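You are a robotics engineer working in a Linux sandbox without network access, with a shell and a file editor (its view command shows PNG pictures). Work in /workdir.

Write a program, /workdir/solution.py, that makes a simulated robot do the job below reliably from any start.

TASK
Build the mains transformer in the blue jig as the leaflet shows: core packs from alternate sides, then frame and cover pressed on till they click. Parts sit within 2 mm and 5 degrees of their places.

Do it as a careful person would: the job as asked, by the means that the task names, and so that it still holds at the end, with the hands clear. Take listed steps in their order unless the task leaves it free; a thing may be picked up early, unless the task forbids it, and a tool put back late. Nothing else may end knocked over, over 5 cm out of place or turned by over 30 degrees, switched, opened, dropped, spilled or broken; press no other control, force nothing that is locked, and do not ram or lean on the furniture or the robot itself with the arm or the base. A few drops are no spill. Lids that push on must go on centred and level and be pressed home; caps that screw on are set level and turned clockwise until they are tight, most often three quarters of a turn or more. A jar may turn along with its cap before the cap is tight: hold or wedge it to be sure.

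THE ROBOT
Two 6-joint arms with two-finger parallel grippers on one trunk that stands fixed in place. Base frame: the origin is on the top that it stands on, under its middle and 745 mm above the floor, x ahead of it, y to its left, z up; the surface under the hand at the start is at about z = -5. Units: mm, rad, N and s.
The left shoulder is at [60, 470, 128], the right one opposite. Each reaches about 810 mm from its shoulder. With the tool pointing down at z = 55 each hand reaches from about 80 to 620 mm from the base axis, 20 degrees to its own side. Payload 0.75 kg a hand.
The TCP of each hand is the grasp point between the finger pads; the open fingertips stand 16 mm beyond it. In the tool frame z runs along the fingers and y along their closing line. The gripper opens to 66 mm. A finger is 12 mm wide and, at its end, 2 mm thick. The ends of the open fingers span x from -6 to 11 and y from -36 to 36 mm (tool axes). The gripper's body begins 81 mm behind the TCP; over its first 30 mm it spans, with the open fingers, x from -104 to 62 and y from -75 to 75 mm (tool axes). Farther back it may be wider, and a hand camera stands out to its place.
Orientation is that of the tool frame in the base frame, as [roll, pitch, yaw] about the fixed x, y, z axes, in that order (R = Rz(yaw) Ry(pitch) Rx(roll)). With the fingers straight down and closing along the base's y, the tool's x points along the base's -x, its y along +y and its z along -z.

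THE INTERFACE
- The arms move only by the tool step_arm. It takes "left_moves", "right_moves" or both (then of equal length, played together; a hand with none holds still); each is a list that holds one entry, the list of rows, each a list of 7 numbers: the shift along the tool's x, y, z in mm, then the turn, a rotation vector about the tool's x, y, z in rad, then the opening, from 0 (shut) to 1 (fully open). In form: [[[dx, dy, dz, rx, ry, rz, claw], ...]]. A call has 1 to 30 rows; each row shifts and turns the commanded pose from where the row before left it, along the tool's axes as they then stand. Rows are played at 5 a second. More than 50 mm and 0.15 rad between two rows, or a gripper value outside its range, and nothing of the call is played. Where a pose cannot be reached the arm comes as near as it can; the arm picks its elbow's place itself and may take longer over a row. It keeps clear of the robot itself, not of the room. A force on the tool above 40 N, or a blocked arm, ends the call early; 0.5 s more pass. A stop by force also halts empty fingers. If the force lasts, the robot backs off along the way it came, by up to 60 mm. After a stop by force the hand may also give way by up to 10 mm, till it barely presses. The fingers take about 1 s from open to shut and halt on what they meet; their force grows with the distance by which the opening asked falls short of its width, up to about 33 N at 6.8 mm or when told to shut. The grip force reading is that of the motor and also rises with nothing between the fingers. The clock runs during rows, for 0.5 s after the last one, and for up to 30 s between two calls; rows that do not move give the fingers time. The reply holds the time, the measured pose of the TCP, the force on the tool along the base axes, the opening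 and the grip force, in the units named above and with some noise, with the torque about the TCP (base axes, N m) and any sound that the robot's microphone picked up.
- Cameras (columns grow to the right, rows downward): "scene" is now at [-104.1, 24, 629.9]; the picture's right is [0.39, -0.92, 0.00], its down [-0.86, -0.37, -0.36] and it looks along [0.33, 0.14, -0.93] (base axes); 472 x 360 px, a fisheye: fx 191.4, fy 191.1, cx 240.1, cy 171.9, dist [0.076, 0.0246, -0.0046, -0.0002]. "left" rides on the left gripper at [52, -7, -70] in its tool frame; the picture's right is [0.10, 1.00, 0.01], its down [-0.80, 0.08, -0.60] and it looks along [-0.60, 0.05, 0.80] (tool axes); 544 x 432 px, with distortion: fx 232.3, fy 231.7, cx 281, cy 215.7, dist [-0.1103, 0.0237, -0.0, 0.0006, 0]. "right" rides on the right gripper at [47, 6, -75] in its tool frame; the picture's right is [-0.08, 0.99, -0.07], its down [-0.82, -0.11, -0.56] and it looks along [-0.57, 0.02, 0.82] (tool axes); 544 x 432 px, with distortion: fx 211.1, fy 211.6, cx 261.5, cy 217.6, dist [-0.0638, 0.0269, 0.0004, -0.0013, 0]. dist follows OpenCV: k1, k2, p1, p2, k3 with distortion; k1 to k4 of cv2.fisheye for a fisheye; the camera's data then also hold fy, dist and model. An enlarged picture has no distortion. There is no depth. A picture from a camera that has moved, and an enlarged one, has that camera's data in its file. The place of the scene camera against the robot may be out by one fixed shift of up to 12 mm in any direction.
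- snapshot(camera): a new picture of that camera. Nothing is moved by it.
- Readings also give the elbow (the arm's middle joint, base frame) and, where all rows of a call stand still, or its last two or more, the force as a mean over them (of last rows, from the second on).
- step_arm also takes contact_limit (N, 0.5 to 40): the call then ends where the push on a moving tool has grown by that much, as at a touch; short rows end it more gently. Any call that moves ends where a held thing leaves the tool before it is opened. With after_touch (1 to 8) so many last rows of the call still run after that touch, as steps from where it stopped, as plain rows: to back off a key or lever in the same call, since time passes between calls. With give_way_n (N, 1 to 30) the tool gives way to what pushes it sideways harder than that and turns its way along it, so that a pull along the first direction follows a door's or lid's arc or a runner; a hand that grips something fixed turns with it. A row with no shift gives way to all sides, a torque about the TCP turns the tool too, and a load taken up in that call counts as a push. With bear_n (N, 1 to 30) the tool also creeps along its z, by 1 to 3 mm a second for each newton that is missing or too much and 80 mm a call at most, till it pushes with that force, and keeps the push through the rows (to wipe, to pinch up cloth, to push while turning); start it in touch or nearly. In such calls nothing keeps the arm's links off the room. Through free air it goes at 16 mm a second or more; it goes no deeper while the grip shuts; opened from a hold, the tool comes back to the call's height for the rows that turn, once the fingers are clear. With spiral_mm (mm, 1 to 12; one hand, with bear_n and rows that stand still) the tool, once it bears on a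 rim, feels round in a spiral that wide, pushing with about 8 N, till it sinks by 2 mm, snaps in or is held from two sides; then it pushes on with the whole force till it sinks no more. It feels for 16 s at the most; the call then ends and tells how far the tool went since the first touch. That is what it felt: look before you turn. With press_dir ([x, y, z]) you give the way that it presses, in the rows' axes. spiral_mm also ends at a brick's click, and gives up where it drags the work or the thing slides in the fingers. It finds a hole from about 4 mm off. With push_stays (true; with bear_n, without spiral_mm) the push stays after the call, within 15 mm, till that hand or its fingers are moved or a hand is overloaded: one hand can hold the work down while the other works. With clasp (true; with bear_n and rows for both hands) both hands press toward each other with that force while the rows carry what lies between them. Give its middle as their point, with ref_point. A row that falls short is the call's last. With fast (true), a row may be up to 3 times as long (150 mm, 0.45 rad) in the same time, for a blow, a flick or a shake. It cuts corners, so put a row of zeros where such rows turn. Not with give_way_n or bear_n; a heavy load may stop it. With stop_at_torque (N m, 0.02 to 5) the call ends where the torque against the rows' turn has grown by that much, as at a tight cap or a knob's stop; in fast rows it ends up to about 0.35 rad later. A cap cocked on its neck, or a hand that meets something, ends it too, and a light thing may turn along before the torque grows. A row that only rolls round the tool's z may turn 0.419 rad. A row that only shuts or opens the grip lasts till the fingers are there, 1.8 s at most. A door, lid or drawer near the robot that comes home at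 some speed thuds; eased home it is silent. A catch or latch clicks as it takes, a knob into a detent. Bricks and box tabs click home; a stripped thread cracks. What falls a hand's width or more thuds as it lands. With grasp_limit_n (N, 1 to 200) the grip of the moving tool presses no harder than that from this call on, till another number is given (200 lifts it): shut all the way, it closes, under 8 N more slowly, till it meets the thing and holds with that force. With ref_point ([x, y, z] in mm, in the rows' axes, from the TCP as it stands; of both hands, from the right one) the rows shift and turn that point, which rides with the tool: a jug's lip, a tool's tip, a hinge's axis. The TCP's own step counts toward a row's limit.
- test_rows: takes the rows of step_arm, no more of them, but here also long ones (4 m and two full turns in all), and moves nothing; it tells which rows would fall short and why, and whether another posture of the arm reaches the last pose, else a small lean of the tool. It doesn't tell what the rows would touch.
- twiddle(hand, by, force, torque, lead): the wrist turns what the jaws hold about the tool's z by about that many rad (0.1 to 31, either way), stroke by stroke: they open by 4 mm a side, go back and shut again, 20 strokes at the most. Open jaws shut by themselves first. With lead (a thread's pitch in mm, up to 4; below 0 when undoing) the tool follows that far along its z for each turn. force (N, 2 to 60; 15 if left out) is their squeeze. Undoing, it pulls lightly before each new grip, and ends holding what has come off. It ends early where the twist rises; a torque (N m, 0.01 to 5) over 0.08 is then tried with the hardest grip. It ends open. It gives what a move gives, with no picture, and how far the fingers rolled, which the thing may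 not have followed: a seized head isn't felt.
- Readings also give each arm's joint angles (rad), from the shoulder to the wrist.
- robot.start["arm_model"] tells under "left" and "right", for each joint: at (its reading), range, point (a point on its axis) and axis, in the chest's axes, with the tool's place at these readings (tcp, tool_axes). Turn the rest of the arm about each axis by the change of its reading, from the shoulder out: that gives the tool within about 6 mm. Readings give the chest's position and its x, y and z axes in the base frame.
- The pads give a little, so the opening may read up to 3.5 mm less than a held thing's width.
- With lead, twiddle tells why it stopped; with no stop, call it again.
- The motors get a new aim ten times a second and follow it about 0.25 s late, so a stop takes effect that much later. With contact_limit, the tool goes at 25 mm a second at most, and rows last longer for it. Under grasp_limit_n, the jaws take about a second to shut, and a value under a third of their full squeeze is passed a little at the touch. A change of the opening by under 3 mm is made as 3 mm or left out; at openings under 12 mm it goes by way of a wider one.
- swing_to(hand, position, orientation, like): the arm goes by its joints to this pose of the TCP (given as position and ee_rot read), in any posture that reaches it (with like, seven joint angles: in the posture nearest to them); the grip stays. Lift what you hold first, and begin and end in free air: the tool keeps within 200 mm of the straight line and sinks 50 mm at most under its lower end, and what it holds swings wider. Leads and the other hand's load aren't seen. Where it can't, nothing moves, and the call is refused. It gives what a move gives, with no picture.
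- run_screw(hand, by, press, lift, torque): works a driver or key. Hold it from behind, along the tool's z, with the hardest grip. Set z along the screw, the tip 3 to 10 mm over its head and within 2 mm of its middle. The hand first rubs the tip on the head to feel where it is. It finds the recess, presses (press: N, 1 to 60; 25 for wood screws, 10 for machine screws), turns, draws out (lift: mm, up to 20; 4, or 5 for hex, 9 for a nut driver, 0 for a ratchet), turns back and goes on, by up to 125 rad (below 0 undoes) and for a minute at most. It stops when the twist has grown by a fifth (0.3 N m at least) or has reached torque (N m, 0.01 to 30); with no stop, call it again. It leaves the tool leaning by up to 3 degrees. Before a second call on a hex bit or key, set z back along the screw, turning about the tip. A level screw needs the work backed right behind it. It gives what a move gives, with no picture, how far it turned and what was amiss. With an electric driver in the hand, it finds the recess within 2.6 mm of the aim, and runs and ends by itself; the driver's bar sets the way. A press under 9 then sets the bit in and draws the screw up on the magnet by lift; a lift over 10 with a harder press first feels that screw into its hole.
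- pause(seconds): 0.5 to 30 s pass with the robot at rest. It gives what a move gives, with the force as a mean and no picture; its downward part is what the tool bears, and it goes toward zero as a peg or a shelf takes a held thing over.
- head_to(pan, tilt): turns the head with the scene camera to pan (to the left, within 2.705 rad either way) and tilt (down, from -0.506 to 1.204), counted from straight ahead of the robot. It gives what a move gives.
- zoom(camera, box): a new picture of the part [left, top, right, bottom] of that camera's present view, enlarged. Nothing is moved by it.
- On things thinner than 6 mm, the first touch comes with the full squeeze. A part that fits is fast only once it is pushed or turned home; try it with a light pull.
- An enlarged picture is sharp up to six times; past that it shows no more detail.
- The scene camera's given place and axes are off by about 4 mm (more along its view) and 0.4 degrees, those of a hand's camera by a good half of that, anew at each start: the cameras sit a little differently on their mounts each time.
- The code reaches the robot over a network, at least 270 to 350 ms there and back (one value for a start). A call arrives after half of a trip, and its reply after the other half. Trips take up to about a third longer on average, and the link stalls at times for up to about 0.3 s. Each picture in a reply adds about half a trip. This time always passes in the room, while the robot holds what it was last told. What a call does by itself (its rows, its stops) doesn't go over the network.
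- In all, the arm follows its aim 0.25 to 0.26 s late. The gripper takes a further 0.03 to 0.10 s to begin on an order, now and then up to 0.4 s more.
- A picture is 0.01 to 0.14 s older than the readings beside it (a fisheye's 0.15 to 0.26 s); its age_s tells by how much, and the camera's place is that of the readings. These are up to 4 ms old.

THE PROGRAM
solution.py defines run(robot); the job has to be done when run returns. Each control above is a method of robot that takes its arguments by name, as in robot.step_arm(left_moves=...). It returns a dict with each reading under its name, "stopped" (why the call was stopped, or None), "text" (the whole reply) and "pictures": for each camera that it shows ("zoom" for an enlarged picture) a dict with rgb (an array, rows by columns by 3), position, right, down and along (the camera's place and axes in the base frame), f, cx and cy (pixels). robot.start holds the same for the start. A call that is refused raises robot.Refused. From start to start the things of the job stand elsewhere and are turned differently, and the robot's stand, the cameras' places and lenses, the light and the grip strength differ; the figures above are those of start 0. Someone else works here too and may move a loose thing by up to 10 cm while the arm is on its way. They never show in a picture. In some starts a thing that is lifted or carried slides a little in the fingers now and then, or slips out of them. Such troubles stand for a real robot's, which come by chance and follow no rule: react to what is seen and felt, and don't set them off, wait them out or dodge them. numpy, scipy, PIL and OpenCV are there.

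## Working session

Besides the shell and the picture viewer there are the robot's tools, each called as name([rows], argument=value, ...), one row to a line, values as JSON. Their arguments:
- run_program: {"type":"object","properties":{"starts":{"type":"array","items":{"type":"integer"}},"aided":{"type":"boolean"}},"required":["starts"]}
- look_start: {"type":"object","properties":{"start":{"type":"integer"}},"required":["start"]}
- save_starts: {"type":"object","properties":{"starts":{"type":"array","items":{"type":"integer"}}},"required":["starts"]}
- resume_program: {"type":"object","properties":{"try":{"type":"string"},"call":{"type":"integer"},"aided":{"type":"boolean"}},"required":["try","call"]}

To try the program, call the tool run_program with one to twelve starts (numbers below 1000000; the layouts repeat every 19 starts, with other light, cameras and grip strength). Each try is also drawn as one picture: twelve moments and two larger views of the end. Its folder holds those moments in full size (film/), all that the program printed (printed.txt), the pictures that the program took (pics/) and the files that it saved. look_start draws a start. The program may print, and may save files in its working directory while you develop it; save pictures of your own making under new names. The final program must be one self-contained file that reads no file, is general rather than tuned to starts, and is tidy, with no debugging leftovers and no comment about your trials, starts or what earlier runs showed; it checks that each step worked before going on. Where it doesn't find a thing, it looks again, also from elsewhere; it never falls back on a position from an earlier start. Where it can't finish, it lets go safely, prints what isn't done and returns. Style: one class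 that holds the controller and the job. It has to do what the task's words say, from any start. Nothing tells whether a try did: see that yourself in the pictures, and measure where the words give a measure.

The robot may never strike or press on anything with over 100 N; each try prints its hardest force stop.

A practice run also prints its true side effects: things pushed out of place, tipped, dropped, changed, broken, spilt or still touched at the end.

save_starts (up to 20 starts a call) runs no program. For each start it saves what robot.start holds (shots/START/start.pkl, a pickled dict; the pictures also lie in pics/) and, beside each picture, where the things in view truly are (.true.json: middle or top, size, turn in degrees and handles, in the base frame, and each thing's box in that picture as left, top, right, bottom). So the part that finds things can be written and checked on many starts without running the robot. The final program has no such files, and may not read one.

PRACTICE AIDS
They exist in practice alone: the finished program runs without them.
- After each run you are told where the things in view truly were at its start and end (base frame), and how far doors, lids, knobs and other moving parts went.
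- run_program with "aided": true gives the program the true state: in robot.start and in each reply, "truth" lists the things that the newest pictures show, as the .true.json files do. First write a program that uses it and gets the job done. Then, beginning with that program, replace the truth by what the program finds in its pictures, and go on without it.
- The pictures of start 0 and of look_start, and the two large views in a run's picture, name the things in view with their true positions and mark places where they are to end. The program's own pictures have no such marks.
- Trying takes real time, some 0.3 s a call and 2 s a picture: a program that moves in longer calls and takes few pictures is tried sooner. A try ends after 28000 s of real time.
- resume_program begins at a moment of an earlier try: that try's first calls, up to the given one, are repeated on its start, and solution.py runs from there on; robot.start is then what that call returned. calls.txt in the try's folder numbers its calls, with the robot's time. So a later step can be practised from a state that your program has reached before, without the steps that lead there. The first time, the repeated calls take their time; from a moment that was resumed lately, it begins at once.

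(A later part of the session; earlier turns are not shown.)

```bash
cd /workdir && cat src/h_job.py | head -330
```

```text
    # ---- choosing a grasp

    def grips(self, shape):
        """Costs and tool poses, in the part's frame, of the ways to hold it in the jig."""
        for (yaw, dear), (x, z, off), pitch in itertools.product(*GRIPS[shape.name], PITCHES):
            yield dear + off, tips_at(flat(x * self.scale, 0, z * self.scale, yaw * DEG), pitch)

    def any_grips(self, shape):
        """The same for all the ways in which a part can be carried."""
        for k, side, (rank, z), pitch in itertools.product(
                range(4), (0, -1, 1), enumerate(HEIGHTS[shape.name]), np.arange(-31, 32) * 0.1):
            aside = side * OFF_CENTRE[shape.name][k % 2]
            if aside or not side:
                spot = turn(z=k * 90 * DEG) @ shift(aside * self.scale, 0, z * self.scale)
                unusual = all((k * 90 - yaw) % 180 for yaw, _ in GRIPS[shape.name][0])
                yield 0.7 * unusual + 0.8 * abs(side) + 0.3 * rank, tips_at(spot, pitch)

    def width(self, shape, grip):
        return WIDTHS[shape.name][np.abs(grip[:2, 1]).argmax()] * self.scale

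    def site(self, step):
        """A part's place on the jig; the later parts follow the coil's play in its pocket.

        An I pack, which is free to the sides, goes halfway between the coil and the jig there.
        """
        place = frame(step.pose[:3, :3], step.pose[:3, 3] * self.scale)
        if step.shape is COIL:
            return place
        coil = self.built[0].pose
        x, y = np.clip(apply(coil, (0, 0, 45))[:2], -0.7, 0.7)
        return flat(x, y / 2 if step.shape is I_PACK else y, 0, yaw_of(coil)) @ place

    def entry(self, step):
        return self.site(step) @ frame(at=np.multiply(ENTRY[step.shape.name], self.scale))

    def arrival(self, step):
        return self.entry(step) @ shift(*ARRIVAL[step.shape.name])

    def strain(self, *tools):
        """How awkward these tool poses are; infinite if one of them cannot be taken."""
        room, lean = np.inf, lean_of(tools[0])
        for tool in tools:
            room = min(room, self.room_at(tool)) if lean < MOST_LEAN else 0
            if room < 3:
                return np.inf
        q = self.joints_for(tools[0])
        return (2 * max(0, abs(q[5]) - 2.6) + 2 * max(0, 1.0 - q[2]) + 0.5 * lean + 1.5 * lean ** 2
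                + 0.04 * max(0, 20 - room) + 0.1 * max(0, 10 - room))

    def pick_cost(self, part, grip, index=None):
        """How awkward it is to take a part with this grip, between its neighbours."""
        pick, width = part.pose @ grip, self.width(part.shape, grip)
        hover, opening = pick @ shift(z=-HOVER), min(FULL_OPENING, width + 14)
        cost = self.strain(pick, hover)
        if cost == np.inf:
            return cost
        spare = min(leeway([self.joints_for(pick)], opening),
                    leeway([self.joints_for(hover)], FULL_OPENING))
        cost += 0.3 * max(0, 8 - spare) if spare > -1 else np.inf
        points = apply(pick, swept(round(width), round(opening)))
        raised = corners(part)[:, 2].min() > self.table() + REST / 2
        room = min(points[:, 2].min() + 3 - self.table(), *(
            clearance(body, points).min()
            for k, body in enumerate([*self.loose, *self.assembly(), self.jig, *self.fixtures])
            if k != index and not (raised and is_rest(body.shape))))
        return cost + 0.4 * max(0, 5 - room) + 5 * (room < 0.7)

    def each_arm(self):
        """Lets each arm be the working one in turn, for planning; gives the cost of the change."""
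        working = self.arm
        for self.arm in self.arms:
            yield 0.2 * (self.arm is not working)
        self.arm = working

    def plans(self, step, parts):
        """The ways to take one of these loose parts straight to its place."""
        poses = [self.jig.pose @ pose(step) for pose in (self.site, self.entry, self.arrival)]
        poses.append(shift(z=25) @ poses[-1])
        turned = [(index, rocked(part, (0, 0, angle))) for index, part in parts
                  for angle in (0, np.pi)[:1 if part.shape is E_PACK else 2]
                  if up_of(part)[2] > 0 and not leans(part)]
        plans = []
        for change in self.each_arm():
            for cost, grip in self.grips(step.shape):
                cost += change + self.strain(*(pose @ grip for pose in poses))
                plans += [Plan(cost + self.pick_cost(part, grip, k), self.arm, k, part, grip)
                          for k, part in turned if cost < np.inf]
        return cheapest(plans)

    def relays(self, step, parts):
        """The ways to take one of these parts and set it down where it lies better."""
        holds = []
        for change in self.each_arm():
            holds += [Plan(cost + change + self.pick_cost(part, grip, k), self.arm, k, part, grip)
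                      for cost, grip in self.any_grips(step.shape) for k, part in parts]
        return self.with_berths(step, cheapest(holds))

    def clear_spots(self, part):
        """Spots on the table that have been seen empty, first those between a part and the jig."""
        near = 0.7 * self.jig.pose[:3, 3] + 0.3 * middle(part)
        return sorted((spot for spot in self.free_spots if all(
            clearance(body, spot + (0, 0, 5)) > 55 for body in self.things() + self.fixtures)),
            key=lambda spot: norm(spot - near))

    def onward(self, step, berth):
        """What it costs to go on with a part from where it has been set down."""
        if up_of(berth)[2] > 0:
            return min((plan.cost for plan in self.plans(step, [(None, berth)])), default=np.inf)
        righting = [cost + self.pick_cost(berth, grip) + 2 * lean_of(grip) ** 2
                    for _ in self.each_arm() for cost, grip in self.any_grips(step.shape)
                    if abs(lean_of(grip) - 0.8) < 0.05]
        return 3 * tilt_of(berth.pose) + min(12, *righting)

    def berths(self, step, holds, face):
        """Adds to ways of holding a part where to set it down on this face."""
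        fitting = sorted((hold for hold in holds if lean_of(face @ hold.grip) < MOST_LEAN),
                         key=lambda hold: hold.cost + 2 * lean_of(face @ hold.grip) ** 2)[:12]
        plans = []
        for spot in self.clear_spots(fitting[0].part)[:16] if fitting else []:
            for yaw in np.arange(0, 360, 45) * DEG:
                berth = set_on(Body(step.shape, turn(z=yaw) @ face, self.scale), spot)
                ways = cheapest([
                    hold._replace(cost=hold.cost + self.pick_cost(berth, hold.grip), berth=berth)
                    for _ in self.each_arm() for hold in fitting if hold.arm is self.arm])
                plans += cheapest(way._replace(cost=way.cost + 2 + self.onward(step, berth))
                                  for way in ways[:1])
            if len(plans) > 8:
                break
        return plans

    def with_berths(self, step, holds):
        return cheapest(plan for face in FACES for plan in self.berths(step, holds, face))

    # ---- taking a part

    def inspect(self, index):
        """Measures a loose part and its neighbours from above; False if it isn't there."""
        tilt = 0.003 + 0.08 * leans(self.loose[index])
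        self.forget(PART_SLOTS, (7, 7, 6, tilt, tilt, 0.04))
        near = [k for k, b in enumerate(self.loose)
                if k != index and overlap(b, self.loose[index], 25) and not is_rest(b.shape)]
        part = self.locate(self.loose[index], PART_SLOTS, [self.loose[k] for k in near])
        if (part is None or corners(part)[:, 2].min() < self.table() - 8
                or any(collides(part, other) for other in self.assembly())):
            return False
        self.loose[index] = part
        for k in near:
            other = self.loose[k]
            found = self.match(self.view, other, spread(5, 2.5, 0.005, 0.04))
            if found.support > 0.7:
                self.loose[k] = found.body
        if part.shape.name in ("coil", "I pack", "cover"):
            self.loose[index] = self.which_way(part, spread(1.5, 1, tilt, 0.01))
        return True

    def which_way(self, part, doubt):
        """Tells a part's pose from another in which it looks much the same."""
        rolled = rocked(part, np.pi / 2 * part.pose[:3, 1])
        other = rolled if part.shape is I_PACK else upended(part)
        swapped = ends_swapped(self.view, part, self.in_the_way(part))
        if swapped is None:
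            as_is, turned = (self.match(self.view, body, doubt) for body in (part, other))
            other, swapped = turned.body, turned.support > as_is.support + 0.05
        return other if swapped else part

    def grasp(self, index, grip):
        """Takes a part that has just been measured from above; False if it has gone.

        A grasp that fails is not tried again in the same way.
        """
        part = self.loose[index]
        width = self.width(part.shape, grip)
        clear = TIP[2] + 6 - apply(inv(part.pose @ grip), corners(part))[:, 2].min()
        self.arm.refused.append(self.joints_for(part.pose @ grip))
        self.set_claw(width + 14)
        self.glide(part.pose @ grip @ shift(z=-clear - 2), 6.0)
        part = self.locate(part, PART_SLOTS)
        if part is None:
            return False
        self.loose[index], pick = part, part.pose @ grip
        self.settle(pick @ shift(z=-clear), 1.5, 3.0)
        self.glide(pick, 2.5)
        around = self.settle(pick, 1.0, 0.8) < 3
        relative = inv(self.tool()) @ part.pose
        if around:
            self.set_claw(0)
        DBG.say('closed', self.opening(), width, self.reading[self.arm.hand + '_grip_force'], self.miss(pick)[:3])  # dbg
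        if not around or abs(self.opening() + 1 - width) > 4:
            raise RuntimeError(f"the fingers did not close on the {part.shape.name}")
        del self.loose[index], self.arm.refused[-1]
        self.grip = grip
        self.held = placed(part, nudged(inv(grip), gap(inv(grip), relative) * (1, 0, 1, 0, 1, 0)))
        if part.shape is E_PACK and overlap(part, self.assembly()[0]):
            self.glide(part.pose @ shift(-30) @ grip)
        self.rise(18)
        return True

    def holding(self):
        return self.held and abs(self.opening() + 1 - self.width(self.held.shape, self.grip)) < 5

    def check_held(self, play=0.2):
        """Measures how the part sits in the fingers, where it may have slid down or turned."""
        self.steady()
        self.held = self.held._replace(scale=self.scale)
        part, tool = self.in_hand(), self.tool()
        if not self.holding():
            raise RuntimeError(f"the {part.shape.name} slipped out of the fingers")
        view, others = self.hand_view(corners(part), 12), self.in_the_way(part)
        shown, whole = (len(outline(view, part, hiding)[0]) for hiding in (others, others[:1]))
        covered, axes, fits = shown < max(0.7 * whole, 40), np.eye(7), []
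        axes[:6, :6] = np.kron(np.eye(2), tool[:3, :3])
        for aside, pitch in ((play, 0.025), (4, 0.18)):
            doubt = np.diag(np.square([aside, play / 2, aside, 0.01, pitch, 0.01, 0]))
            found = self.match(view, part, axes @ doubt @ axes.T + spread(0, 3, 0, 0), tool[:3, 1])
            fits.append(found._replace(support=found.support - 0.06 * len(fits)))
            if covered or found.support > 0.8:
                break
        found = max(fits, key=lambda found: found.support)
        grip = inv(found.body.pose) @ tool
        slid = gap(self.grip @ frame(at=TIP), grip @ frame(at=TIP))
        credible = found.support > (0.7 if covered else 0.5) and norm(slid[:3]) < 14
        if credible:
            self.held = placed(part, inv(grip))
        if not covered and (not credible or norm(slid[3:]) > 0.25):
            self.chances = 0
            raise RuntimeError(f"the {part.shape.name} has shifted in the fingers")

    def obstructs(self, part):
        """Whether a loose part lies on the jig or on another part."""
        return overlap(part, self.jig, -5) or any(
            overlap(part, other, -5) and middle(part)[2] > middle(other)[2] + 3
            for other in self.loose if not is_rest(other.shape))

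    def fetch(self, step):
        """Tries to get a part for this step into a hand."""
        if not self.parts(step.shape):
            self.look_for(step.shape, self.first_seen.get(step.shape.name, self.jig.pose[:3, 3]))
        parts = self.parts(step.shape)
        if not parts:
            raise LookupError(f"no {step.shape.name} can be found")
        parts = [(index, part) for index, part in parts if self.obstructs(part)] or parts
        parts += [(index, upended(part)) for index, part in parts
                  if is_pack(part.shape) and up_of(part)[2] < 1]
        plans = self.plans(step, parts)
        if not plans or plans[0].cost > 4:
            plans = cheapest(plans + self.relays(step, parts))
        if not plans:
            self.distrust(parts[0][0])
            raise RuntimeError(f"no hand can take the {step.shape.name}")
        cost, arm, index, part, grip, berth = plans[0]
        DBG.say('plan', cost, arm.hand, part.pose[:3, 3], grip[:3, 0], len(plans), berth and berth.pose[:3, 3])  # dbg
        self.loose[index] = part
        self.use(arm)
        self.set_claw(FULL_OPENING)
        self.travel(part.pose @ grip @ shift(z=-HOVER))
        before, there = self.pick_cost(part, grip, index), self.inspect(index)
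        if there and (self.pick_cost(self.loose[index], grip, index) > before + 1.5
                      or norm(gap(part.pose, self.loose[index].pose)[3:]) > 0.5):
            return
        if there and self.grasp(index, grip):
            self.chances = 0 if berth else 2
            self.check_held(0.8)
        else:
            self.rise(50)
            self.distrust(index)

    def distrust(self, index):
        """Looks anew for a part that doesn't seem to be where it was seen."""
        self.phantoms.append(self.loose.pop(index))
        self.look_for(self.phantoms[-1].shape, middle(self.phantoms[-1]))

    def release(self):
        """Opens the fingers where the hand stands, without strain in the arm."""
        self.held = None
        self.play([self.joints()])
        self.set_claw(self.opening() + 14)

    def set_down(self, berth):
        """Lowers the held part onto the table."""
        self.lower(inv(self.jig.pose) @ shift(z=-10) @ berth.pose, 0.6)
        part = levelled(self.in_hand())
        self.loose.append(set_on(part, (*middle(part)[:2], self.table())))
        self.release()
        self.rise(40)

    def lay_aside(self, step):
        """Sets the held part down where it can be taken afresh."""
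        hold = Plan(0, self.arm, None, self.in_hand(), inv(self.held.pose))
        plans = self.with_berths(step, [hold])
        if not plans:
            raise LookupError(f"there is no place to set the {step.shape.name} down")
        DBG.say('berth', plans[0].cost, middle(plans[0].berth), up_of(plans[0].berth))  # dbg
        self.travel(shift(z=20) @ plans[0].berth.pose @ inv(self.held.pose))
        self.set_down(plans[0].berth)

    # ---- putting a part in its place

    def aim(self, place):
        """The tool pose that brings the held part to a place on the jig."""
        return self.jig.pose @ place @ inv(self.held.pose)

    def off(self, place):
        """How far the held part is from a place on the jig, along the place's axes."""
        return gap(frame(), inv(self.jig.pose @ place) @ self.in_hand().pose)

    def watch(self):
        """Measures the jig and the held part from where the hand is."""
        if self.held:
            self.check_held()
        for _ in range(2):
            if self.locate(self.jig, JIG_SLOTS):
                return
            self.forget(JIG_SLOTS, (5, 5, 3, 0, 0, 0.03), 0.7)
        raise RuntimeError("the jig was not seen")

    def lower(self, place, hardest, close=1.0):
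        """Lowers the held part bit by bit, pushing harder (N) where it sticks.

        Tells whether it has come close (mm) to the height of its place.
        """
        force = 0.0
        for _ in range(60):
            height = -self.miss(self.aim(place))[2]
            DBG.say('lower', force, self.off(place) * DBG.U, self.reading[self.arm.hand + '_force'])  # dbg
            if height < close or force > hardest:
                break
            if force:
                self.trim(self.aim(shift(z=height - 1) @ place), 0.4, 2, (0, 0, -force))
            else:
                self.glide(self.aim(shift(z=max(height - 5, close - 1.8)) @ place), 2.0)
```

```bash
cd /workdir && cat src/h_job.py | tail -n +331
```

```text
            sunk = height + self.miss(self.aim(place))[2]
            if sunk > (2 if force else 3):
                force = 0.0
            elif sunk < 0.5 or not force:
                force = 1.3 * force + 0.25
        return height < close

    def thread(self, step):
        """Eases the held E pack into the coil, by too little to tip it; tells whether it is in."""
        for _ in range(5):
            if not self.sits(0):
                break
            before, within = (self.site(step) @ shift(-x * self.scale, 0, 0.5) for x in (29, 22.5))
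            if self.settle(self.aim(before), 0.5, 0.7, (0, 0, -0.1)) > 2.5:
                self.watch()
                continue
            self.glide(self.aim(within), 2.0)
            self.settle(self.aim(within), 1.5, 1.0, (0, 0, -0.3), 3)
            self.watch()
            standing = self.sits(0)
            leg = apply(self.in_hand().pose, np.multiply((18, 0, LAYER / 2), self.scale))
            reached = COIL.high[0] * self.scale - abs(apply(inv(self.assembly()[0].pose), leg)[0])
            DBG.say('thread', standing, reached, self.off(within) * DBG.U)  # dbg
            if standing and reached > 1.3:
                return True
            self.glide(self.way_out)
            self.watch()
        return False

    def slide(self, place):
        """Slides the held pack towards the coil, easing it sideways where it catches."""
        ahead, force = (self.jig.pose @ place)[:3, 0], 0.0
        while force <= 3 and self.off(place)[2] < 5:
            short = -self.off(place)[0]
            DBG.say('slide', force, self.off(place) * DBG.U, self.reading[self.arm.hand + '_force'])  # dbg
            if short < 0.6:
                return True
            if force:
                self.trim(self.aim(place @ shift(min(1 - short, 0))), 0.4, 1,
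                          force * ahead - (0, 0, 0.3))
            else:
                self.glide(self.aim(place @ shift(min(8 - short, 0), 0, 0.5)), 2.0)
            gained = short + self.off(place)[0]
            force = 0.0 if gained > (2 if force else 4) else 1.2 * force + 0.2
        return False

    def press(self):
        """Presses down harder and harder until it clicks."""
        q = self.joints()
        for force in np.arange(4, 40, 2.0):
            if self.clicked or self.load() > 33:
                break
            self.play([q] * 2, (0, 0, -force))
            DBG.say('press', force, self.reading[self.arm.hand + '_force'], gap(forward(self.arm.shoulder, q), self.read()) * DBG.U)  # dbg
        self.play([self.joints()] * 2)

    def insert(self, step):
        """Brings the held part from its entry to its place; tells whether it got there."""
        place = self.site(step)
        if step.shape.name in CLICKING:
            if self.lower(place, 6, 2.5):
                self.press()
            return self.clicked
        if step.shape is E_PACK and not self.thread(step):
            return False
        for _ in range(3):
            arrived = self.slide(place) if is_pack(step.shape) else self.lower(place, 6)
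            if arrived:
                self.settle(self.aim(place), 0.7, 1.0, (0, 0, -0.3), 6)
            self.watch()
            DBG.say('seen', self.off(place) * DBG.U)  # dbg
            off = np.abs(self.off(place)[:3]).max()
            if off < 1.2 or not arrived:
                break
        return off < 2.5

    def put(self, step):
        """Puts the held part in its place on the jig."""
        self.clicked, self.chances = False, self.chances - 1
        self.travel(self.aim(self.arrival(step)))
        self.watch()
        self.settle(self.aim(self.entry(step)), 2, 2)
        self.watch()
        self.settle(self.aim(self.entry(step)), 0.5, 1.2)
        self.way_out = self.aim(self.entry(step))
        self.unsure = True
        if not self.insert(step):
            raise RuntimeError(f"the {step.shape.name} would not go home")
        self.leave_in_jig()

    def leave_in_jig(self):
        self.built.append(moved(self.in_hand(), inv(self.jig.pose)))
        self.way_out, self.clicked = None, False
        self.release()
        self.rise(22)

    # ---- checking the work

    def measure(self, k):
        """Measures where a part sits on the jig; gives how far that is from its place."""
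        part = self.assembly()[k]
        view = self.hand_view(corners(part), 14)
        tries = [(spread(1, 0.6, 0.008, 0.03), 0.6)]
        if len(outline(view, part, self.in_the_way(part))[0]) > 50:
            tries.append((spread(5, 2, 0.03, 0.1), 0.75))
        for doubt, least in tries:
            found = self.match(view, part, doubt)
            if found.support > least:
                self.built[k] = moved(found.body, inv(self.jig.pose))
                DBG.say('RESULT', k, part.shape.name, gap(frame(), inv(self.site(STEPS[k])) @ self.built[k].pose) * DBG.U)  # dbg
                return gap(frame(), inv(self.site(STEPS[k])) @ self.built[k].pose)
        return np.full(6, np.inf)

    def sits(self, k, leniency=1):
        return (np.abs(self.measure(k)) < np.multiply(TOLERANCE, leniency)).all()

    def review(self):
        """Makes sure that the coil still stands in its pocket."""
        poses = self.viewpoints(self.jig.pose[:3, 3], (130,), 20)
        for q in sorted(poses, key=lambda q: norm(q - self.joints()))[:13:6]:
            self.travel(q)
            self.watch()
            if self.sits(0, 1.5):
                return
        if poses:
            raise LookupError("the coil no longer stands in its pocket")

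    def pinch(self, spot):
        """Closes the fingers on the core at a spot of the jig, which squares what they meet.

        Gives the width that they felt.
        """
        plans = []
        for change in self.each_arm():
            for yaw, pitch in itertools.product((0, np.pi), PITCHES):
                grip = tips_at(spot @ turn(z=yaw), pitch)
                cost = self.strain(self.jig.pose @ grip, shift(z=40) @ self.jig.pose @ grip)
                turning = norm(self.joints_for(self.jig.pose @ grip) - self.joints())
                plans.append(Plan(cost + change + 0.02 * turning, self.arm, None, None, grip))
        if not cheapest(plans):
            return 0.0
        plan = cheapest(plans)[0]
        self.use(plan.arm)
        self.set_claw(FULL_OPENING)
        above = max(corners(part)[:, 2].max() for part in self.built[1:]) - spot[2, 3]
        self.travel(shift(z=above + 20) @ self.jig.pose @ plan.grip)
        self.watch()
        self.settle(shift(z=above + 7) @ self.jig.pose @ plan.grip, 1.5, 3)
        self.settle(self.jig.pose @ plan.grip, 0.7, 1.2)
        if norm(self.miss(self.jig.pose @ plan.grip)[:3]) < 3.5:
            self.set_claw(0)
        DBG.say('pinched', self.opening() / self.scale, self.miss(self.jig.pose @ plan.grip)[:3])  # dbg
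        width = (self.opening() + 1) / self.scale
        self.release()
        self.rise(above + 20)
        self.watch()
        return width

    def close_layer(self, k):
        """Squeezes the I pack of this step against its E pack; tells whether both were felt."""
        spot = self.site(STEPS[k]) @ flat(18 * self.scale, 0, 2.5, np.pi / 2)
        return abs(self.pinch(spot) - 45) < 1.5

    def square(self, k):
        """Squares the layer that this I pack completes; tells whether it sits well."""
        felt = False
        for left in range(4, -1, -1):
            self.measure(0)
            e_off, i_off = self.measure(k - 1), self.measure(k)
            seen = np.inf not in (e_off[0], i_off[0])
            if left and (min(e_off[0], i_off[0]) < -0.8 if seen else not felt):
                felt = self.close_layer(k)
                if not (felt or seen):
                    break
            elif left and 1.0 < abs(i_off[1]) < np.inf:
                self.pinch(self.site(STEPS[k]) @ shift(4.5 * self.scale, 0, 2.5))
            else:
                break
        return (np.abs([e_off, i_off]) < TOLERANCE).all() if seen else felt

    def check(self, step):
        """Looks whether the part that has just been put sits as it should."""
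        k = len(self.built) - 1
        self.watch()
        if step.shape is I_PACK:
            good = self.square(k)
        else:
            if step.shape is not COVER and k:
                self.measure(0)
            good = self.sits(k, 2 if step.shape is E_PACK else 1)
        DBG.truth('', self.jig.pose[:3, 3])  # dbg
        if not good and step.shape.name in CLICKING:
            print(f"The {step.shape.name} has clicked, but was not seen in its place.")
        elif not good:
            self.loose.append(moved(self.built.pop(), self.jig.pose))
            raise RuntimeError(f"the {step.shape.name} does not sit in its place")

    # ---- after a mishap

    def free_hand(self):
        """Gets the hand clear of the work after a mishap."""
        if self.held and self.clicked:
            self.leave_in_jig()
        way_out, self.way_out = self.way_out, None
        if self.held and not self.holding():
            self.lost, self.held = self.in_hand(), None
        if not (self.held or self.arm.claw):
            self.set_claw(self.opening() + 14)
        elif self.held and way_out is not None:
            self.glide(way_out)
        if leeway([self.joints()], self.opening()) < 3:
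            self.play([self.joints_for(shift(z=35) @ self.tool() @ shift(z=-10))])
        elif self.tool()[2, 3] < self.table() + 150:
            self.rise(45 if self.arm.adrift or not self.held else 25)
        if self.arm.adrift:
            self.reset_command()

    def recover(self):
        """Looks anew at a part that has been dropped, and at what it may have fallen on."""
        self.free_hand()
        if self.lost:
            spot = np.r_[middle(self.lost)[:2], self.table()]
            self.loose = [part for part in self.loose
                          if part.shape is not self.lost.shape or norm(middle(part) - spot) > 60]
            self.look_for(self.lost.shape, spot, LEANING)
        self.lost, self.troubled = None, False

    def stand_down(self):
        """Sets down what is still held, on a clear spot if it can, and parks the arm."""
        failures = (RuntimeError, LookupError, self.robot.Refused)
        with contextlib.suppress(*failures):
            self.free_hand()
            if self.held:
                self.lay_aside(STEPS[self.checked])
        with contextlib.suppress(*failures):
            if self.held:
                self.set_down(set_on(self.in_hand(), (*middle(self.in_hand())[:2], self.table())))
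            self.park()

    # ---- the job

    def fold_arms(self):
        for self.arm in self.arms:
            q = self.joints()
            self.play(self.along([q, np.r_[q[0], PARKED[1:5], q[5]], PARKED], 27))
            self.reset_command()

    def calibrate(self):
        """Calibrates both arms on the jig, which also shows the scene camera's error."""
        sights = 0
        for arm in self.arms:
            self.use(arm)
            sights += self.calibrate_arm()
        if not sights:
            raise RuntimeError("no hand camera has seen the jig")
        error = self.jig.pose[:3, 3] - self.scene_jig
        self.scene_fix = shift(*error[:2])
        self.fixtures[-1] = moved(self.fixtures[-1], frame(at=error))
        DBG.checkpoint(self, 'calibrated')  # dbg

    def advance(self):
        """Works on the leaflet's next step; False if that is not done yet."""
        step = STEPS[self.checked]
        DBG.checkpoint(self, step.shape.name)  # dbg
        if len(self.built) == self.checked and not self.held:
            if self.unsure and self.built:
                self.review()
                for k in range(self.checked - 1, 0, -2) if step.shape is FRAME else ():
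                    self.close_layer(k)
            self.unsure = False
            self.fetch(step)
        if self.held and self.chances:
            DBG.checkpoint(self, 'held')  # dbg
            self.put(step)
        elif self.held:
            self.lay_aside(step)
        if len(self.built) == self.checked:
            return False
        self.check(step)
        self.checked, self.unsure = self.checked + 1, False
        return True

    def persist(self, attempt, tries=4):
        """Repeats an attempt until it is through, and sorts things out after each mishap."""
        for _ in range(tries):
            try:
                if self.troubled:
                    self.recover()
                if attempt() is not False:
                    return
            except (RuntimeError, self.robot.Refused) as mishap:
                print(f"Mishap in step {self.checked + 1}: {mishap}.")
                self.troubled = True
                DBG.say('MISHAP', mishap); DBG.checkpoint(self, 'mishap')  # dbg
        raise LookupError("too many tries have failed")

    def build(self):
        try:
            for stage in (self.fold_arms, self.find_jig, self.find_leaflet, self.calibrate,
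                          self.find_parts):
                if DBG.restore(self): break  # dbg
                self.persist(stage)
            self.overview(0.0)  # dbg
            while self.checked < len(STEPS):
                self.persist(self.advance, 30)
            DBG.checkpoint(self, 'done')  # dbg
            self.persist(self.park)
            print("The transformer is built; the frame and the cover have clicked.")
        except LookupError as reason:
            self.stand_down()
            undone = ", ".join(step.shape.name for step in STEPS[self.checked:])
            print(f"Stopped, as {reason}.  Not done: {undone or 'parking the arms'}.")


def run(robot):
    robot = DBG.wrap(robot, globals())  # dbg
    TransformerBuilder(robot).build()
```

```bash
cd /workdir && cat src/f_motion.py src/d_arm.py
```

```text
# -------------------------------------------------------------- controller

# What the filter estimates.  For each arm: six joint offsets, four terms of sag, a fixed and
# a wandering error of the tool.  Then the things' scale, the jig and the part in view.
ARM_DOUBT = np.r_[[0.03] * 6, [0.006] * 4, [0.8] * 3, [0.005] * 3, [0.35] * 3, [0.002] * 3]
SCALE_SLOT, JIG_SLOTS, PART_SLOTS = 44, np.arange(45, 51), np.arange(51, 57)
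FULL_OPENING = 66.0

# The leaflet's steps: each part and its place on the jig, whose x runs from left to right.
STEPS = [Body(COIL, shift(z=-POCKET)),
         *[Body(shape, turn(z=np.pi * (k + side)) @ shift(x, 0, k * LAYER))
           for k in range(4) for shape, side, x in ((E_PACK, 0, -4.5), (I_PACK, 1, -18))],
         Body(FRAME, frame()), Body(COVER, shift(z=41.5))]

# From where each part goes home, and how far from there it arrives, in its own frame.
ENTRY = {"coil": (0, 0, POCKET + 3), "E pack": (-30, 0, 2.5), "I pack": (-4.5, 0, 2.5),
         "frame": (0, 0, 35), "cover": (0, 0, 10)}
ARRIVAL = {"coil": (0, 0, 14), "E pack": (-10, 0, 14), "I pack": (-10, 0, 14),
           "frame": (0, 0, 30), "cover": (0, 0, 16)}

# How the fingers take each upright part: (yaw, cost) of the hand, and (x, z, cost) of their tips.
GRIPS = {"coil": ([(90, 0), (-90, 0), (0, 0.5), (180, 0.5)], [(0, 41, 0)]),
         "E pack": ([(0, 0), (180, 2)], [(-1.5, 2, 0), (-10, 2, 0.5), (7, 2, 0.5)]),
         "I pack": ([(0, 0), (180, 2)], [(-2.5, 2, 0)]),
         "frame": ([(90, 0), (-90, 0)], [(0, 26, 0)]),
         "cover": ([(0, 0), (180, 0), (90, 0), (-90, 0)], [(0, 5, 0)])}
WIDTHS = {"coil": (26.2, 33.4), "E pack": (36, 54), "I pack": (9, 54), "frame": (52.6, 54),
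          "cover": (29.3, 33.3)}
OFF_CENTRE = {"coil": (5, 11), "E pack": (11, 22.5), "I pack": (0, 18), "frame": (0, 18),
              "cover": (8, 9)}
HEIGHTS = {"coil": (41, 25, 9), "E pack": (2,), "I pack": (2,), "frame": (26, 12), "cover": (5, 10)}
WEIGHTS = {"coil": 0.6, "E pack": 0.9, "I pack": 0.3, "frame": 0.5, "cover": 0.1}
PITCHES = (0, -0.2, 0.2, -0.38, 0.38)
CLICKING = ("frame", "cover")
HOVER, MOST_LEAN = 60, 1.05
TOLERANCE = (2, 2, 2, 5 * DEG, 5 * DEG, 5 * DEG)
TURN_SLACK = (0.015, 0.015, 0.012)


class TransformerBuilder:
    """Moves the arms, keeps track of the things, and does the leaflet's steps."""

    def __init__(self, robot):
        self.robot, self.reading = robot, dict(robot.start)
        self.arms = []
        for k, hand in enumerate(HANDS):
            self.arm = SimpleNamespace(
                hand=hand, claw=1.0, errors=np.zeros(22), slots=np.arange(22) + 22 * k,
                shoulder=np.add(robot.start["arm_model"][hand]["point"][1],
                                robot.start["chest position"]),
                lens=robot.start["pictures"][hand], mount_fix=frame(), calibrated=False,
                bias=np.zeros(6), refused=[], adrift=True)
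            self.arm.command = self.arm.looked_from = self.read()
            self.arm.mount = inv(self.read()) @ camera_pose(self.arm.lens)
            self.arms.append(self.arm)
        self.doubt = np.diag(np.r_[ARM_DOUBT, ARM_DOUBT, 0.015, [10, 10, 7, 0, 0, 0.02] * 2] ** 2)
        self.fixtures = [POLE] + [Body(STAND, frame(at=arm.shoulder)) for arm in self.arms]
        self.jig, self.scale = None, 1.0
        self.scene = self.scene_jig = self.view = None
        self.scene_fix, self.first_seen = frame(), {}
        self.loose, self.free_spots, self.phantoms, self.scouted = [], [], [], []
        self.built, self.checked = [], 0
        self.held = self.grip = self.way_out = self.lost = None
        self.chances = 0
        self.clicked = self.unsure = self.troubled = False

    # ---- where the tool is

    def read(self):
        """The tool's pose by the motors."""
        angles = self.reading[self.arm.hand + "_ee_rot"]
        return frame(Rotation.from_euler("xyz", angles).as_matrix(),
                     self.reading[self.arm.hand + "_position"])

    def opening(self):
        return self.reading[self.arm.hand + "_opening"]

    def load(self):
        return norm(self.reading[self.arm.hand + "_force"])

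    def joints(self):
        return inverse(self.arm.shoulder, self.read())

    def sag(self, q):
        """The joints' errors for each of the ten terms that model them."""
        return np.c_[np.eye(6), np.diag(jacobian(self.arm.shoulder, q)[2] / 300)[:, 1:5]]

    def true_links(self, q):
        errors = self.arm.errors
        poses = links(self.arm.shoulder, q + self.sag(q) @ errors[:10])
        poses[6] = poses[6] @ nudged(frame(), errors[10:16] + errors[16:])
        return poses

    def tool(self):
        """The tool's true pose, as far as the cameras have shown it."""
        return self.true_links(self.joints())[6]

    def joints_for(self, tool):
        """What the joints read when the tool truly is at this pose."""
        errors = self.arm.errors
        q = inverse(self.arm.shoulder, tool @ inv(nudged(frame(), errors[10:16] + errors[16:])))
        return q - self.sag(q - errors[:6]) @ errors[:10]

    # ---- moving

    def note(self, reply):
        self.reading.update(reply)
        heard = reply["text"].partition("heard:")[2].partition("\n")[0]
        self.clicked |= "snap" in heard or "click" in heard
        return reply

    def rows(self, path):
        """The rows that lead the command through these joint angles, and where it ends."""
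        pose, rows = self.arm.command, []
        for q in path:
            goal = forward(self.arm.shoulder, q)
            way = gap(pose, goal)
            for left in range(int(max(norm(way[:3]) / 45, norm(way[3:]) / 0.14)) + 1, 0, -1):
                step = inv(pose) @ between(pose, goal, 1 / left)
                step = np.r_[step[:3, 3].round(1), (rotvec(step) / DEG).round(2) * DEG]
                rows.append([*step.tolist(), self.arm.claw])
                pose = pose @ nudged(frame(), step)
        return rows, pose

    def send(self, rows, **options):
        """Plays rows.  A stop or a row that falls short is a mishap."""
        for first in range(0, len(rows), 30):
            moves = {self.arm.hand + "_moves": [rows[first:first + 30]]}
            reply = self.note(self.robot.step_arm(**moves, **options))
            short = "out of reach" in reply["text"]
            if short:
                self.arm.refused.append(inverse(self.arm.shoulder, self.arm.command))
            if short or reply["stopped"]:
                self.arm.command, self.arm.adrift = self.read(), True
                raise RuntimeError(reply["stopped"] or "a pose was out of reach")

    def play(self, path, force=(0, 0, 0)):
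        """Leads the joints along a path while the fingertips push with a force (N)."""
        q = path[-1]
        rates = jacobian(self.arm.shoulder, q, apply(forward(self.arm.shoulder, q), TIP))[:3]
        weight = WEIGHTS[self.held.shape.name] * self.scale ** 3 if self.held else 0
        lean = self.arm.bias + np.add(force, (0, 0, weight)) @ rates / STIFFNESS
        rows, self.arm.command = self.rows([q + lean - droop(q) for q in path])
        self.send(rows)

    def reset_command(self):
        """Rows shift the commanded pose, which is only known for sure after a swing to it."""
        hand, q = self.arm.hand, self.joints()
        pose = forward(self.arm.shoulder, q + self.arm.bias - droop(q))
        self.note(self.robot.swing_to(
            hand=hand, position=pose[:3, 3].tolist(), like=self.reading[hand + "_joint angles"],
            orientation=Rotation.from_matrix(pose[:3, :3]).as_euler("xyz").tolist()))
        self.arm.command, self.arm.adrift = pose, False

    def steady(self):
        """Lets the arm come to rest, so that the readings hold for the next picture."""
        self.note(self.robot.pause(seconds=0.5))

    def set_claw(self, opening):
        self.arm.claw = float(np.clip(opening / FULL_OPENING, 0, 1))
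        self.send([[0.0] * 6 + [self.arm.claw]] * 2)

    def glide(self, goal, pace=3.0, force=(0, 0, 0)):
        """Moves the tool straight; each joint's command leads by what its friction takes."""
        start = self.tool()
        way = gap(start, goal)
        count = int(max(norm(way[:3]), 150 * norm(way[3:])) / pace) + 3
        shares = 1 - np.linspace(1, 0, count + 1) ** 1.4
        path = np.clip([self.joints_for(between(start, goal, share)) for share in shares],
                       np.minimum(JOINT_LOW, self.joints()), np.maximum(JOINT_HIGH, self.joints()))
        pull = np.clip(np.diff(path, axis=0) / np.diff(shares)[:, None] / 0.002, -1, 1)
        first = path[0] + 0.7 * drag(path[0]) * pull[0]
        self.play([first, *(path[1:] + drag(path[-1]) * pull)], force)
        DBG.move(self, 'glide', path[-1], path[0], force)  # dbg

    def business_end(self):
        """The point that has to be placed, in the tool's frame."""
        return self.held.pose[:3, 3] if self.held else TIP

    def miss(self, goal):
        """The shift and the turn that would bring the business end to where the goal has it."""
        end = frame(at=self.business_end())
        return gap(self.tool() @ end, goal @ end)

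    def trim(self, goal, aside, height, force=None):
        """Mends a small miss with the few joints that serve best; the others stay stuck.

        A dying shake takes those joints through their friction.  With a force, the tool
        is to bear on something.  While it is in the air, the miss tunes the commands.
        """
        q, slack = self.joints(), np.array([aside, aside, height, *TURN_SLACK])
        rates = jacobian(self.arm.shoulder, q, apply(self.read(), self.business_end()))
        rates, miss = rates / slack[:, None], self.miss(goal) / slack

        def step_of(free):
            return np.linalg.lstsq(rates * free, miss, rcond=None)[0]

        def expected(free):
            return norm(np.c_[rates @ step_of(free) - miss, 0.4 * rates * SCATTER * free])

        choices = np.array(list(itertools.product((0, 1), repeat=6)))[1:]
        free = min(choices if force is None else choices[choices[:, 1] == 1], key=expected)
        target, shake = q + step_of(free), (drag(q) + BREAKAWAY) * free
        self.play([target + shake * (1.3 - 0.13 * k) * (-1) ** k for k in range(8)] + [target],
                  (0, 0, 0) if force is None else force)
        DBG.move(self, 'trim', target, q, force)  # dbg
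        if force is None or self.miss(goal)[2] < -1.5:
            self.arm.bias += 0.3 * free * np.clip(target - self.joints(), -0.01, 0.01)

    def settle(self, goal, aside, height, force=None, tries=8):
        """Trims until the business end is within a slack (mm) of where the goal has it.

        Gives the distance that is left.
        """
        bias = self.arm.bias.copy()
        if norm(self.miss(goal)[:3]) > 4 and force is None:
            self.glide(goal)
        for _ in range(tries):
            miss = np.abs(self.miss(goal))
            if norm(miss[:2]) < aside and (miss[2:] < (height, *TURN_SLACK)).all():
                break
            self.trim(goal, aside, height, force)
            if self.load() > 22:
                break
        DBG.say('settle', _, self.miss(goal) * DBG.U, force)  # dbg
        if self.miss(goal)[2] < -1.5 and self.reading[self.arm.hand + "_force"][2] > 5:
            self.arm.bias = bias
        return norm(self.miss(goal)[:3])

    def rise(self, by):
        self.glide(shift(z=by) @ self.tool(), 5.0)

    # ---- finding a way

    def table(self):
        return self.jig.pose[2, 3] - DECK * self.scale if self.jig else 0.0

    def assembly(self):
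        return [Body(b.shape, self.jig.pose @ b.pose, self.scale) for b in self.built]

    def things(self):
        return [self.jig, *self.assembly(), *self.loose] if self.jig else []

    def room(self, path, working=False):
        """The room that the arm has at each of these joint angles.

        The fingertips of a working hand don't count.  The robot keeps its arm off the
        pole by the readings, so these count there, too.
        """
        ends = finger_backs(58, (15, 28, 42, 56)) if working else finger_backs(self.opening())
        if self.held and not working:
            box = np.linspace(self.held.shape.low, self.held.shape.high, 4) * self.scale
            ends = np.r_[ends, apply(self.held.pose, block(*box.T))]
        spheres = np.r_[SPHERES, np.c_[np.full(len(ends), 6), ends, np.zeros(len(ends))]]
        poses = np.array([(self.true_links(q), links(self.arm.shoulder, q)) for q in path])
        on = poses[:, :, spheres[:, 0].astype(int)].swapaxes(0, 1)
        true, read = np.einsum("kpsij,sj->kpsi", on[..., :3, :3], spheres[:, 1:4]) + on[..., :3, 3]
        least = np.minimum(true[..., 2] - self.table(), clearance(POLE, read))
        for body in self.fixtures:
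            own = (spheres[:, 0] == 1) * (body.shape is STAND)
            least = np.minimum(least, clearance(body, true) + 1000 * own)
        for body in self.things():
            least = np.minimum(least, clearance(body, true) + 1000 * working * (spheres[:, 4] == 0))
        return (least - spheres[:, 4]).min(1)

    def room_at(self, tool):
        """The room that the arm has for work at a tool pose; none if it can't be there."""
        q = self.joints_for(tool)
        if within_range(q, 0.1) and all(np.abs(q - bad).max() > 0.05 for bad in self.arm.refused):
            return self.room([q], working=True)[0]
        return 0.0

    def route(self, goal):
        """Joint angles at the corners of a free way to the goal, as low and short as may be."""
        start = self.joints()
        ends, rooms = [self.true_links(q)[6] for q in (start, goal)], self.room([start, goal])
        spare = min(4, leeway([start, goal], self.opening())) - 1

        def via(pose, height, radius):
            out = pose[:2, 3] - self.arm.shoulder[:2]
            place = self.arm.shoulder[:2] + out * np.clip(norm(out), 170, radius) / norm(out)
            return self.joints_for(frame(pose[:3, :3], (*place, max(height, pose[2, 3]))))

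        def free(path, caution):
            places = np.array([self.true_links(q)[6, :3, 3] for q in path])
            needed = [min(room, 0.7 * room) - 1.5 + norms((places - end[:3, 3]) * caution)
                      for room, end in zip(rooms, ends)]
            return ((self.room(path) > np.minimum(np.minimum(*needed), 15)).all()
                    and leeway(path, self.opening()) > spare)

        low, top = sorted(pose[2, 3] for pose in ends)
        detours = sorted(itertools.product((low, top, top + 30, top + 70, top + 130, 330, 380),
                                           (900, 480, 400, 320, 240, 170)),
                         key=lambda detour: detour[0] - 0.3 * min(detour[1], 550))
        for aside, (height, radius) in itertools.product((0.5, 0.08), detours):
            lifts = np.minimum(height, (height, top + 30, low + 130, low + 60, low))
            for lift in np.unique(lifts)[::-1]:
                way = [start, via(ends[0], lift, 900), via(ends[0], height, radius),
                       via(ends[1], height, radius), via(ends[1], lift, 900), goal]
                if (all(within_range(q) or norm(q - start) < 1e-3 for q in way)
                        and free(self.along(way, 15), (aside, aside, 0.08))):
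                    return way
        self.arm.refused.append(goal)
        return None

    def along(self, way, stride):
        """Joint angles along a way, about a stride (mm) apart."""
        path = []
        for a, b in zip(way, way[1:]):
            speed = np.max([np.abs(jacobian(self.arm.shoulder, q) @ (b - a)) for q in (a, b)], 0)
            count = int(np.ceil(max(norm(speed[:3]), 200 * norm(speed[3:])) / stride - 0.02))
            path += [a + (b - a) * (k + 1) / count for k in range(count)]
        return path or [way[-1]]

    def travel(self, goal):
        """Goes through free air to a tool pose, or to joint angles."""
        goal = self.joints_for(goal) if goal.ndim == 2 else goal
        way = self.route(goal)
        if way is None:
            raise RuntimeError("there is no free way for the arm")
        self.play(self.along(way, 20 if self.held else 27) + [goal])

    def use(self, arm):
        """Makes this arm the working one; the other gets out of its way."""
        if arm is not self.arm:
            self.park()
            self.arm = arm

    def park(self):
        if np.abs(self.joints() - PARKED).max() > 0.1:
            self.travel(PARKED)

# --------------------------------------------------------------- kinematics

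UPPER_ARM, FOREARM, HAND = np.array([59.55, 0, 300.0]), 300.0, 199.8
JOINT_LOW = np.array([-3.0, -1.78, 0.42, -3.0, 0.05, -3.0])
JOINT_HIGH = np.array([3.0, 1.2, 3.06, 3.0, 2.16, 3.0])
PARKED = np.array([0, -0.3, 1.6, 0, 1.84, 0])
STIFFNESS = np.array([60, 140, 170, 50, 80, 15]) * 1e3
SCATTER = np.array([1.7, 2.7, 3.5, 1.5, 2.5, 2.5]) * 1e-3
BREAKAWAY = np.array([1.5, 1, 1, 2.3, 2.5, 4]) * 1e-3
DOWN = turn(y=np.pi)

# Spheres (link, x, y, z, radius) that cover the arm; link 6 is the tool.
SPHERES = np.array(
    [(1, 0, 0, z, 48) for z in (100, 160, 220, 280)]
    + [(2, 0, 0, z, 45) for z in (0, 60, 120, 180, 240, 300)]
    + [(6, -88, 0, -118, 29), (6, -55, 0, -125, 20), (6, 52, 0, -78, 17), (6, 30, 0, -92, 17)]
    + [(6, -5, 0, z, 38) for z in (-120, -160)]
    + [(6, 0, y, -95, 22) for y in (-53, -28, 0, 28, 53)]
    + [(6, x, y, -65, 14) for x in both(11) for y in both(46)])


def links(shoulder, q):
    """Poses of the six links, each at its joint, and of the tool."""
    steps = (flat(*shoulder, q[0]), turn(y=q[1]), frame(at=UPPER_ARM) @ turn(y=q[2]),
             turn(z=q[3]), shift(z=FOREARM) @ turn(y=q[4]), turn(z=q[5]), shift(z=HAND))
    return np.array(list(itertools.accumulate(steps, np.matmul)))


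def forward(shoulder, q):
    return links(shoulder, q)[-1]


def jacobian(shoulder, q, point=None):
    """How a point that rides with the tool shifts and turns with each joint."""
    poses = links(shoulder, q)
    axes = poses[range(6), :3, (2, 1, 1, 2, 1, 2)]
    point = poses[6, :3, 3] if point is None else point
    return np.c_[np.cross(axes, point - poses[:6, :3, 3]), axes].T


def inverse(shoulder, tool):
    """Joint angles with the elbow up; the arm is stretched where it is too short."""
    x, y, z = tool[:3, 3] - HAND * tool[:3, 2] - shoulder
    upper, far = norm(UPPER_ARM), norm((x, y, z))
    cosine = np.clip((far ** 2 - upper ** 2 - FOREARM ** 2) / (2 * upper * FOREARM), -1, 1)
    bend, kink = np.arccos(cosine), np.arctan2(UPPER_ARM[0], UPPER_ARM[2])
    lift = np.arctan2(FOREARM * np.sin(bend), upper + FOREARM * cosine)
    q = [np.arctan2(y, x), np.arctan2(np.hypot(x, y), z) - lift - kink, bend + kink]
    w = (turn(z=q[0]) @ turn(y=q[1] + q[2]))[:3, :3].T @ tool[:3, :3]
    return np.array(q + [np.arctan2(w[1, 2], w[0, 2]), np.arccos(np.clip(w[2, 2], -1, 1)),
                         np.arctan2(w[2, 1], -w[2, 0])])


def droop(q):
    """How far the arm's own weight pulls the joints off their command."""
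    fore = FOREARM * np.sin(q[1] + q[2])
    whole = fore + UPPER_ARM @ (np.cos(q[1]), 0, np.sin(q[1]))
    return np.array([0, 0.048 * whole - 3, 0.024 * fore + 3, 0, 0, 0]) * 1e-3


def drag(q):
    """How far friction holds the moving joints behind their command."""
    return np.array([5.5, 3.9, 3.5, 2.7, 2, 5]) * 1e-3 + 0.45 * droop(q)


def tips_at(spot, pitch):
    """The tool pose that has the fingers' ends on a spot, closing along its y."""
    return spot @ shift(z=3.5 * abs(np.sin(pitch))) @ DOWN @ turn(y=pitch) @ frame(at=-TIP)


def leeway(path, opening):
    """How far the fingers keep from the zone about the arm's foot that the robot guards."""
    backs = finger_backs(opening)
    return clearance(GUARDED, [apply(forward((0, 0, 0), q), backs) for q in path]).min()


def within_range(q, margin=0.0):
    return bool(((q > JOINT_LOW + margin) & (q < JOINT_HIGH - margin)).all())
```

```bash
cd /workdir && cp old/src8/c_vision.py src/c_vision.py && cat lg.py && python lg.py 42 74 1295 1325 | cut -c1-260
```

```text
"""lg.py run start [from to] [regex]"""
import sys,re,glob
f=glob.glob(f'/workdir/runs/{int(sys.argv[1]):03d}_start{sys.argv[2]}/log.txt')[0]
a,b=(int(sys.argv[3]),int(sys.argv[4])) if len(sys.argv)>4 else (0,99999)
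pat=sys.argv[5] if len(sys.argv)>5 else sys.argv[3] if len(sys.argv)==4 else '.'
for l in open(f):
    m=re.match(r'\[(\d+)\]',l)
    if m and a<=int(m[1])<=b and re.search(pat,l): print(re.sub(r'(\.\d)\d+(?=[^\[]*\])',r'\1',re.sub(' +',' ',l.strip()))[:330])
[1295] V402 scan 0.588
[1299] V403 scan 0.297
[1303] V404 scan 0.971
[1306] V405 scan 0.251
[1309] V406 scan 0.673
[1313] V407 scan 0.117
[1315] TXT step_arm ['stopped in row 30 (left hand): the force on the tool passed its limit at 57 N (the readings are from after the stop); the commanded pose is now the measured one']
[1315] MISHAP stopped in row 30 (left hand): the force on the tool passed its limit at 57 N (the readings are from after the stop); the commanded pose is now the measured one
[1315] CHECKPOINT mishap robot time 4685.800 real 7786.648
[1316] CHECKPOINT E pack robot time 4686.900 real 7787.139
[1320] V408 scan 0.259
[1324] V409 scan 0.426
```

```bash
cd /workdir && for r in "74 1315" "74 1662" "74 2091" "67 1661"; do set -- $r; echo == $r; grep -n -A0 -E "^ *($(($2-2))|$(($2-1))|$2|$(($2+1)))[ .:]" runs/042_start$1/calls.txt | cut -c1-420; done; ls runs/042_start74 | head -30
```

```text
== 74 1315
1313:1313 4675.5 s zoom
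1314:1314 4678.9 s step_arm
1315:1315 4685.8 s step_arm
1316:1316 4686.9 s swing_to
== 74 1662
1660:1660 6417.9 s step_arm
1661:1661 6419.3 s step_arm
1662:1662 6424.4 s step_arm
1663:1663 6425.5 s swing_to
== 74 2091
2089:2089 8289.8 s step_arm
2090:2090 8296.7 s step_arm
2091:2091 8301.0 s step_arm
2092:2092 8302.0 s swing_to
== 67 1661
1659:1659 6161.0 s zoom
1660:1660 6183.9 s step_arm
1661:1661 6190.3 s step_arm
1662:1662 6191.4 s swing_to
calls.txt
ck
film
film.png
log.txt
moves.txt
pics
printed.txt
solution.py
v
```

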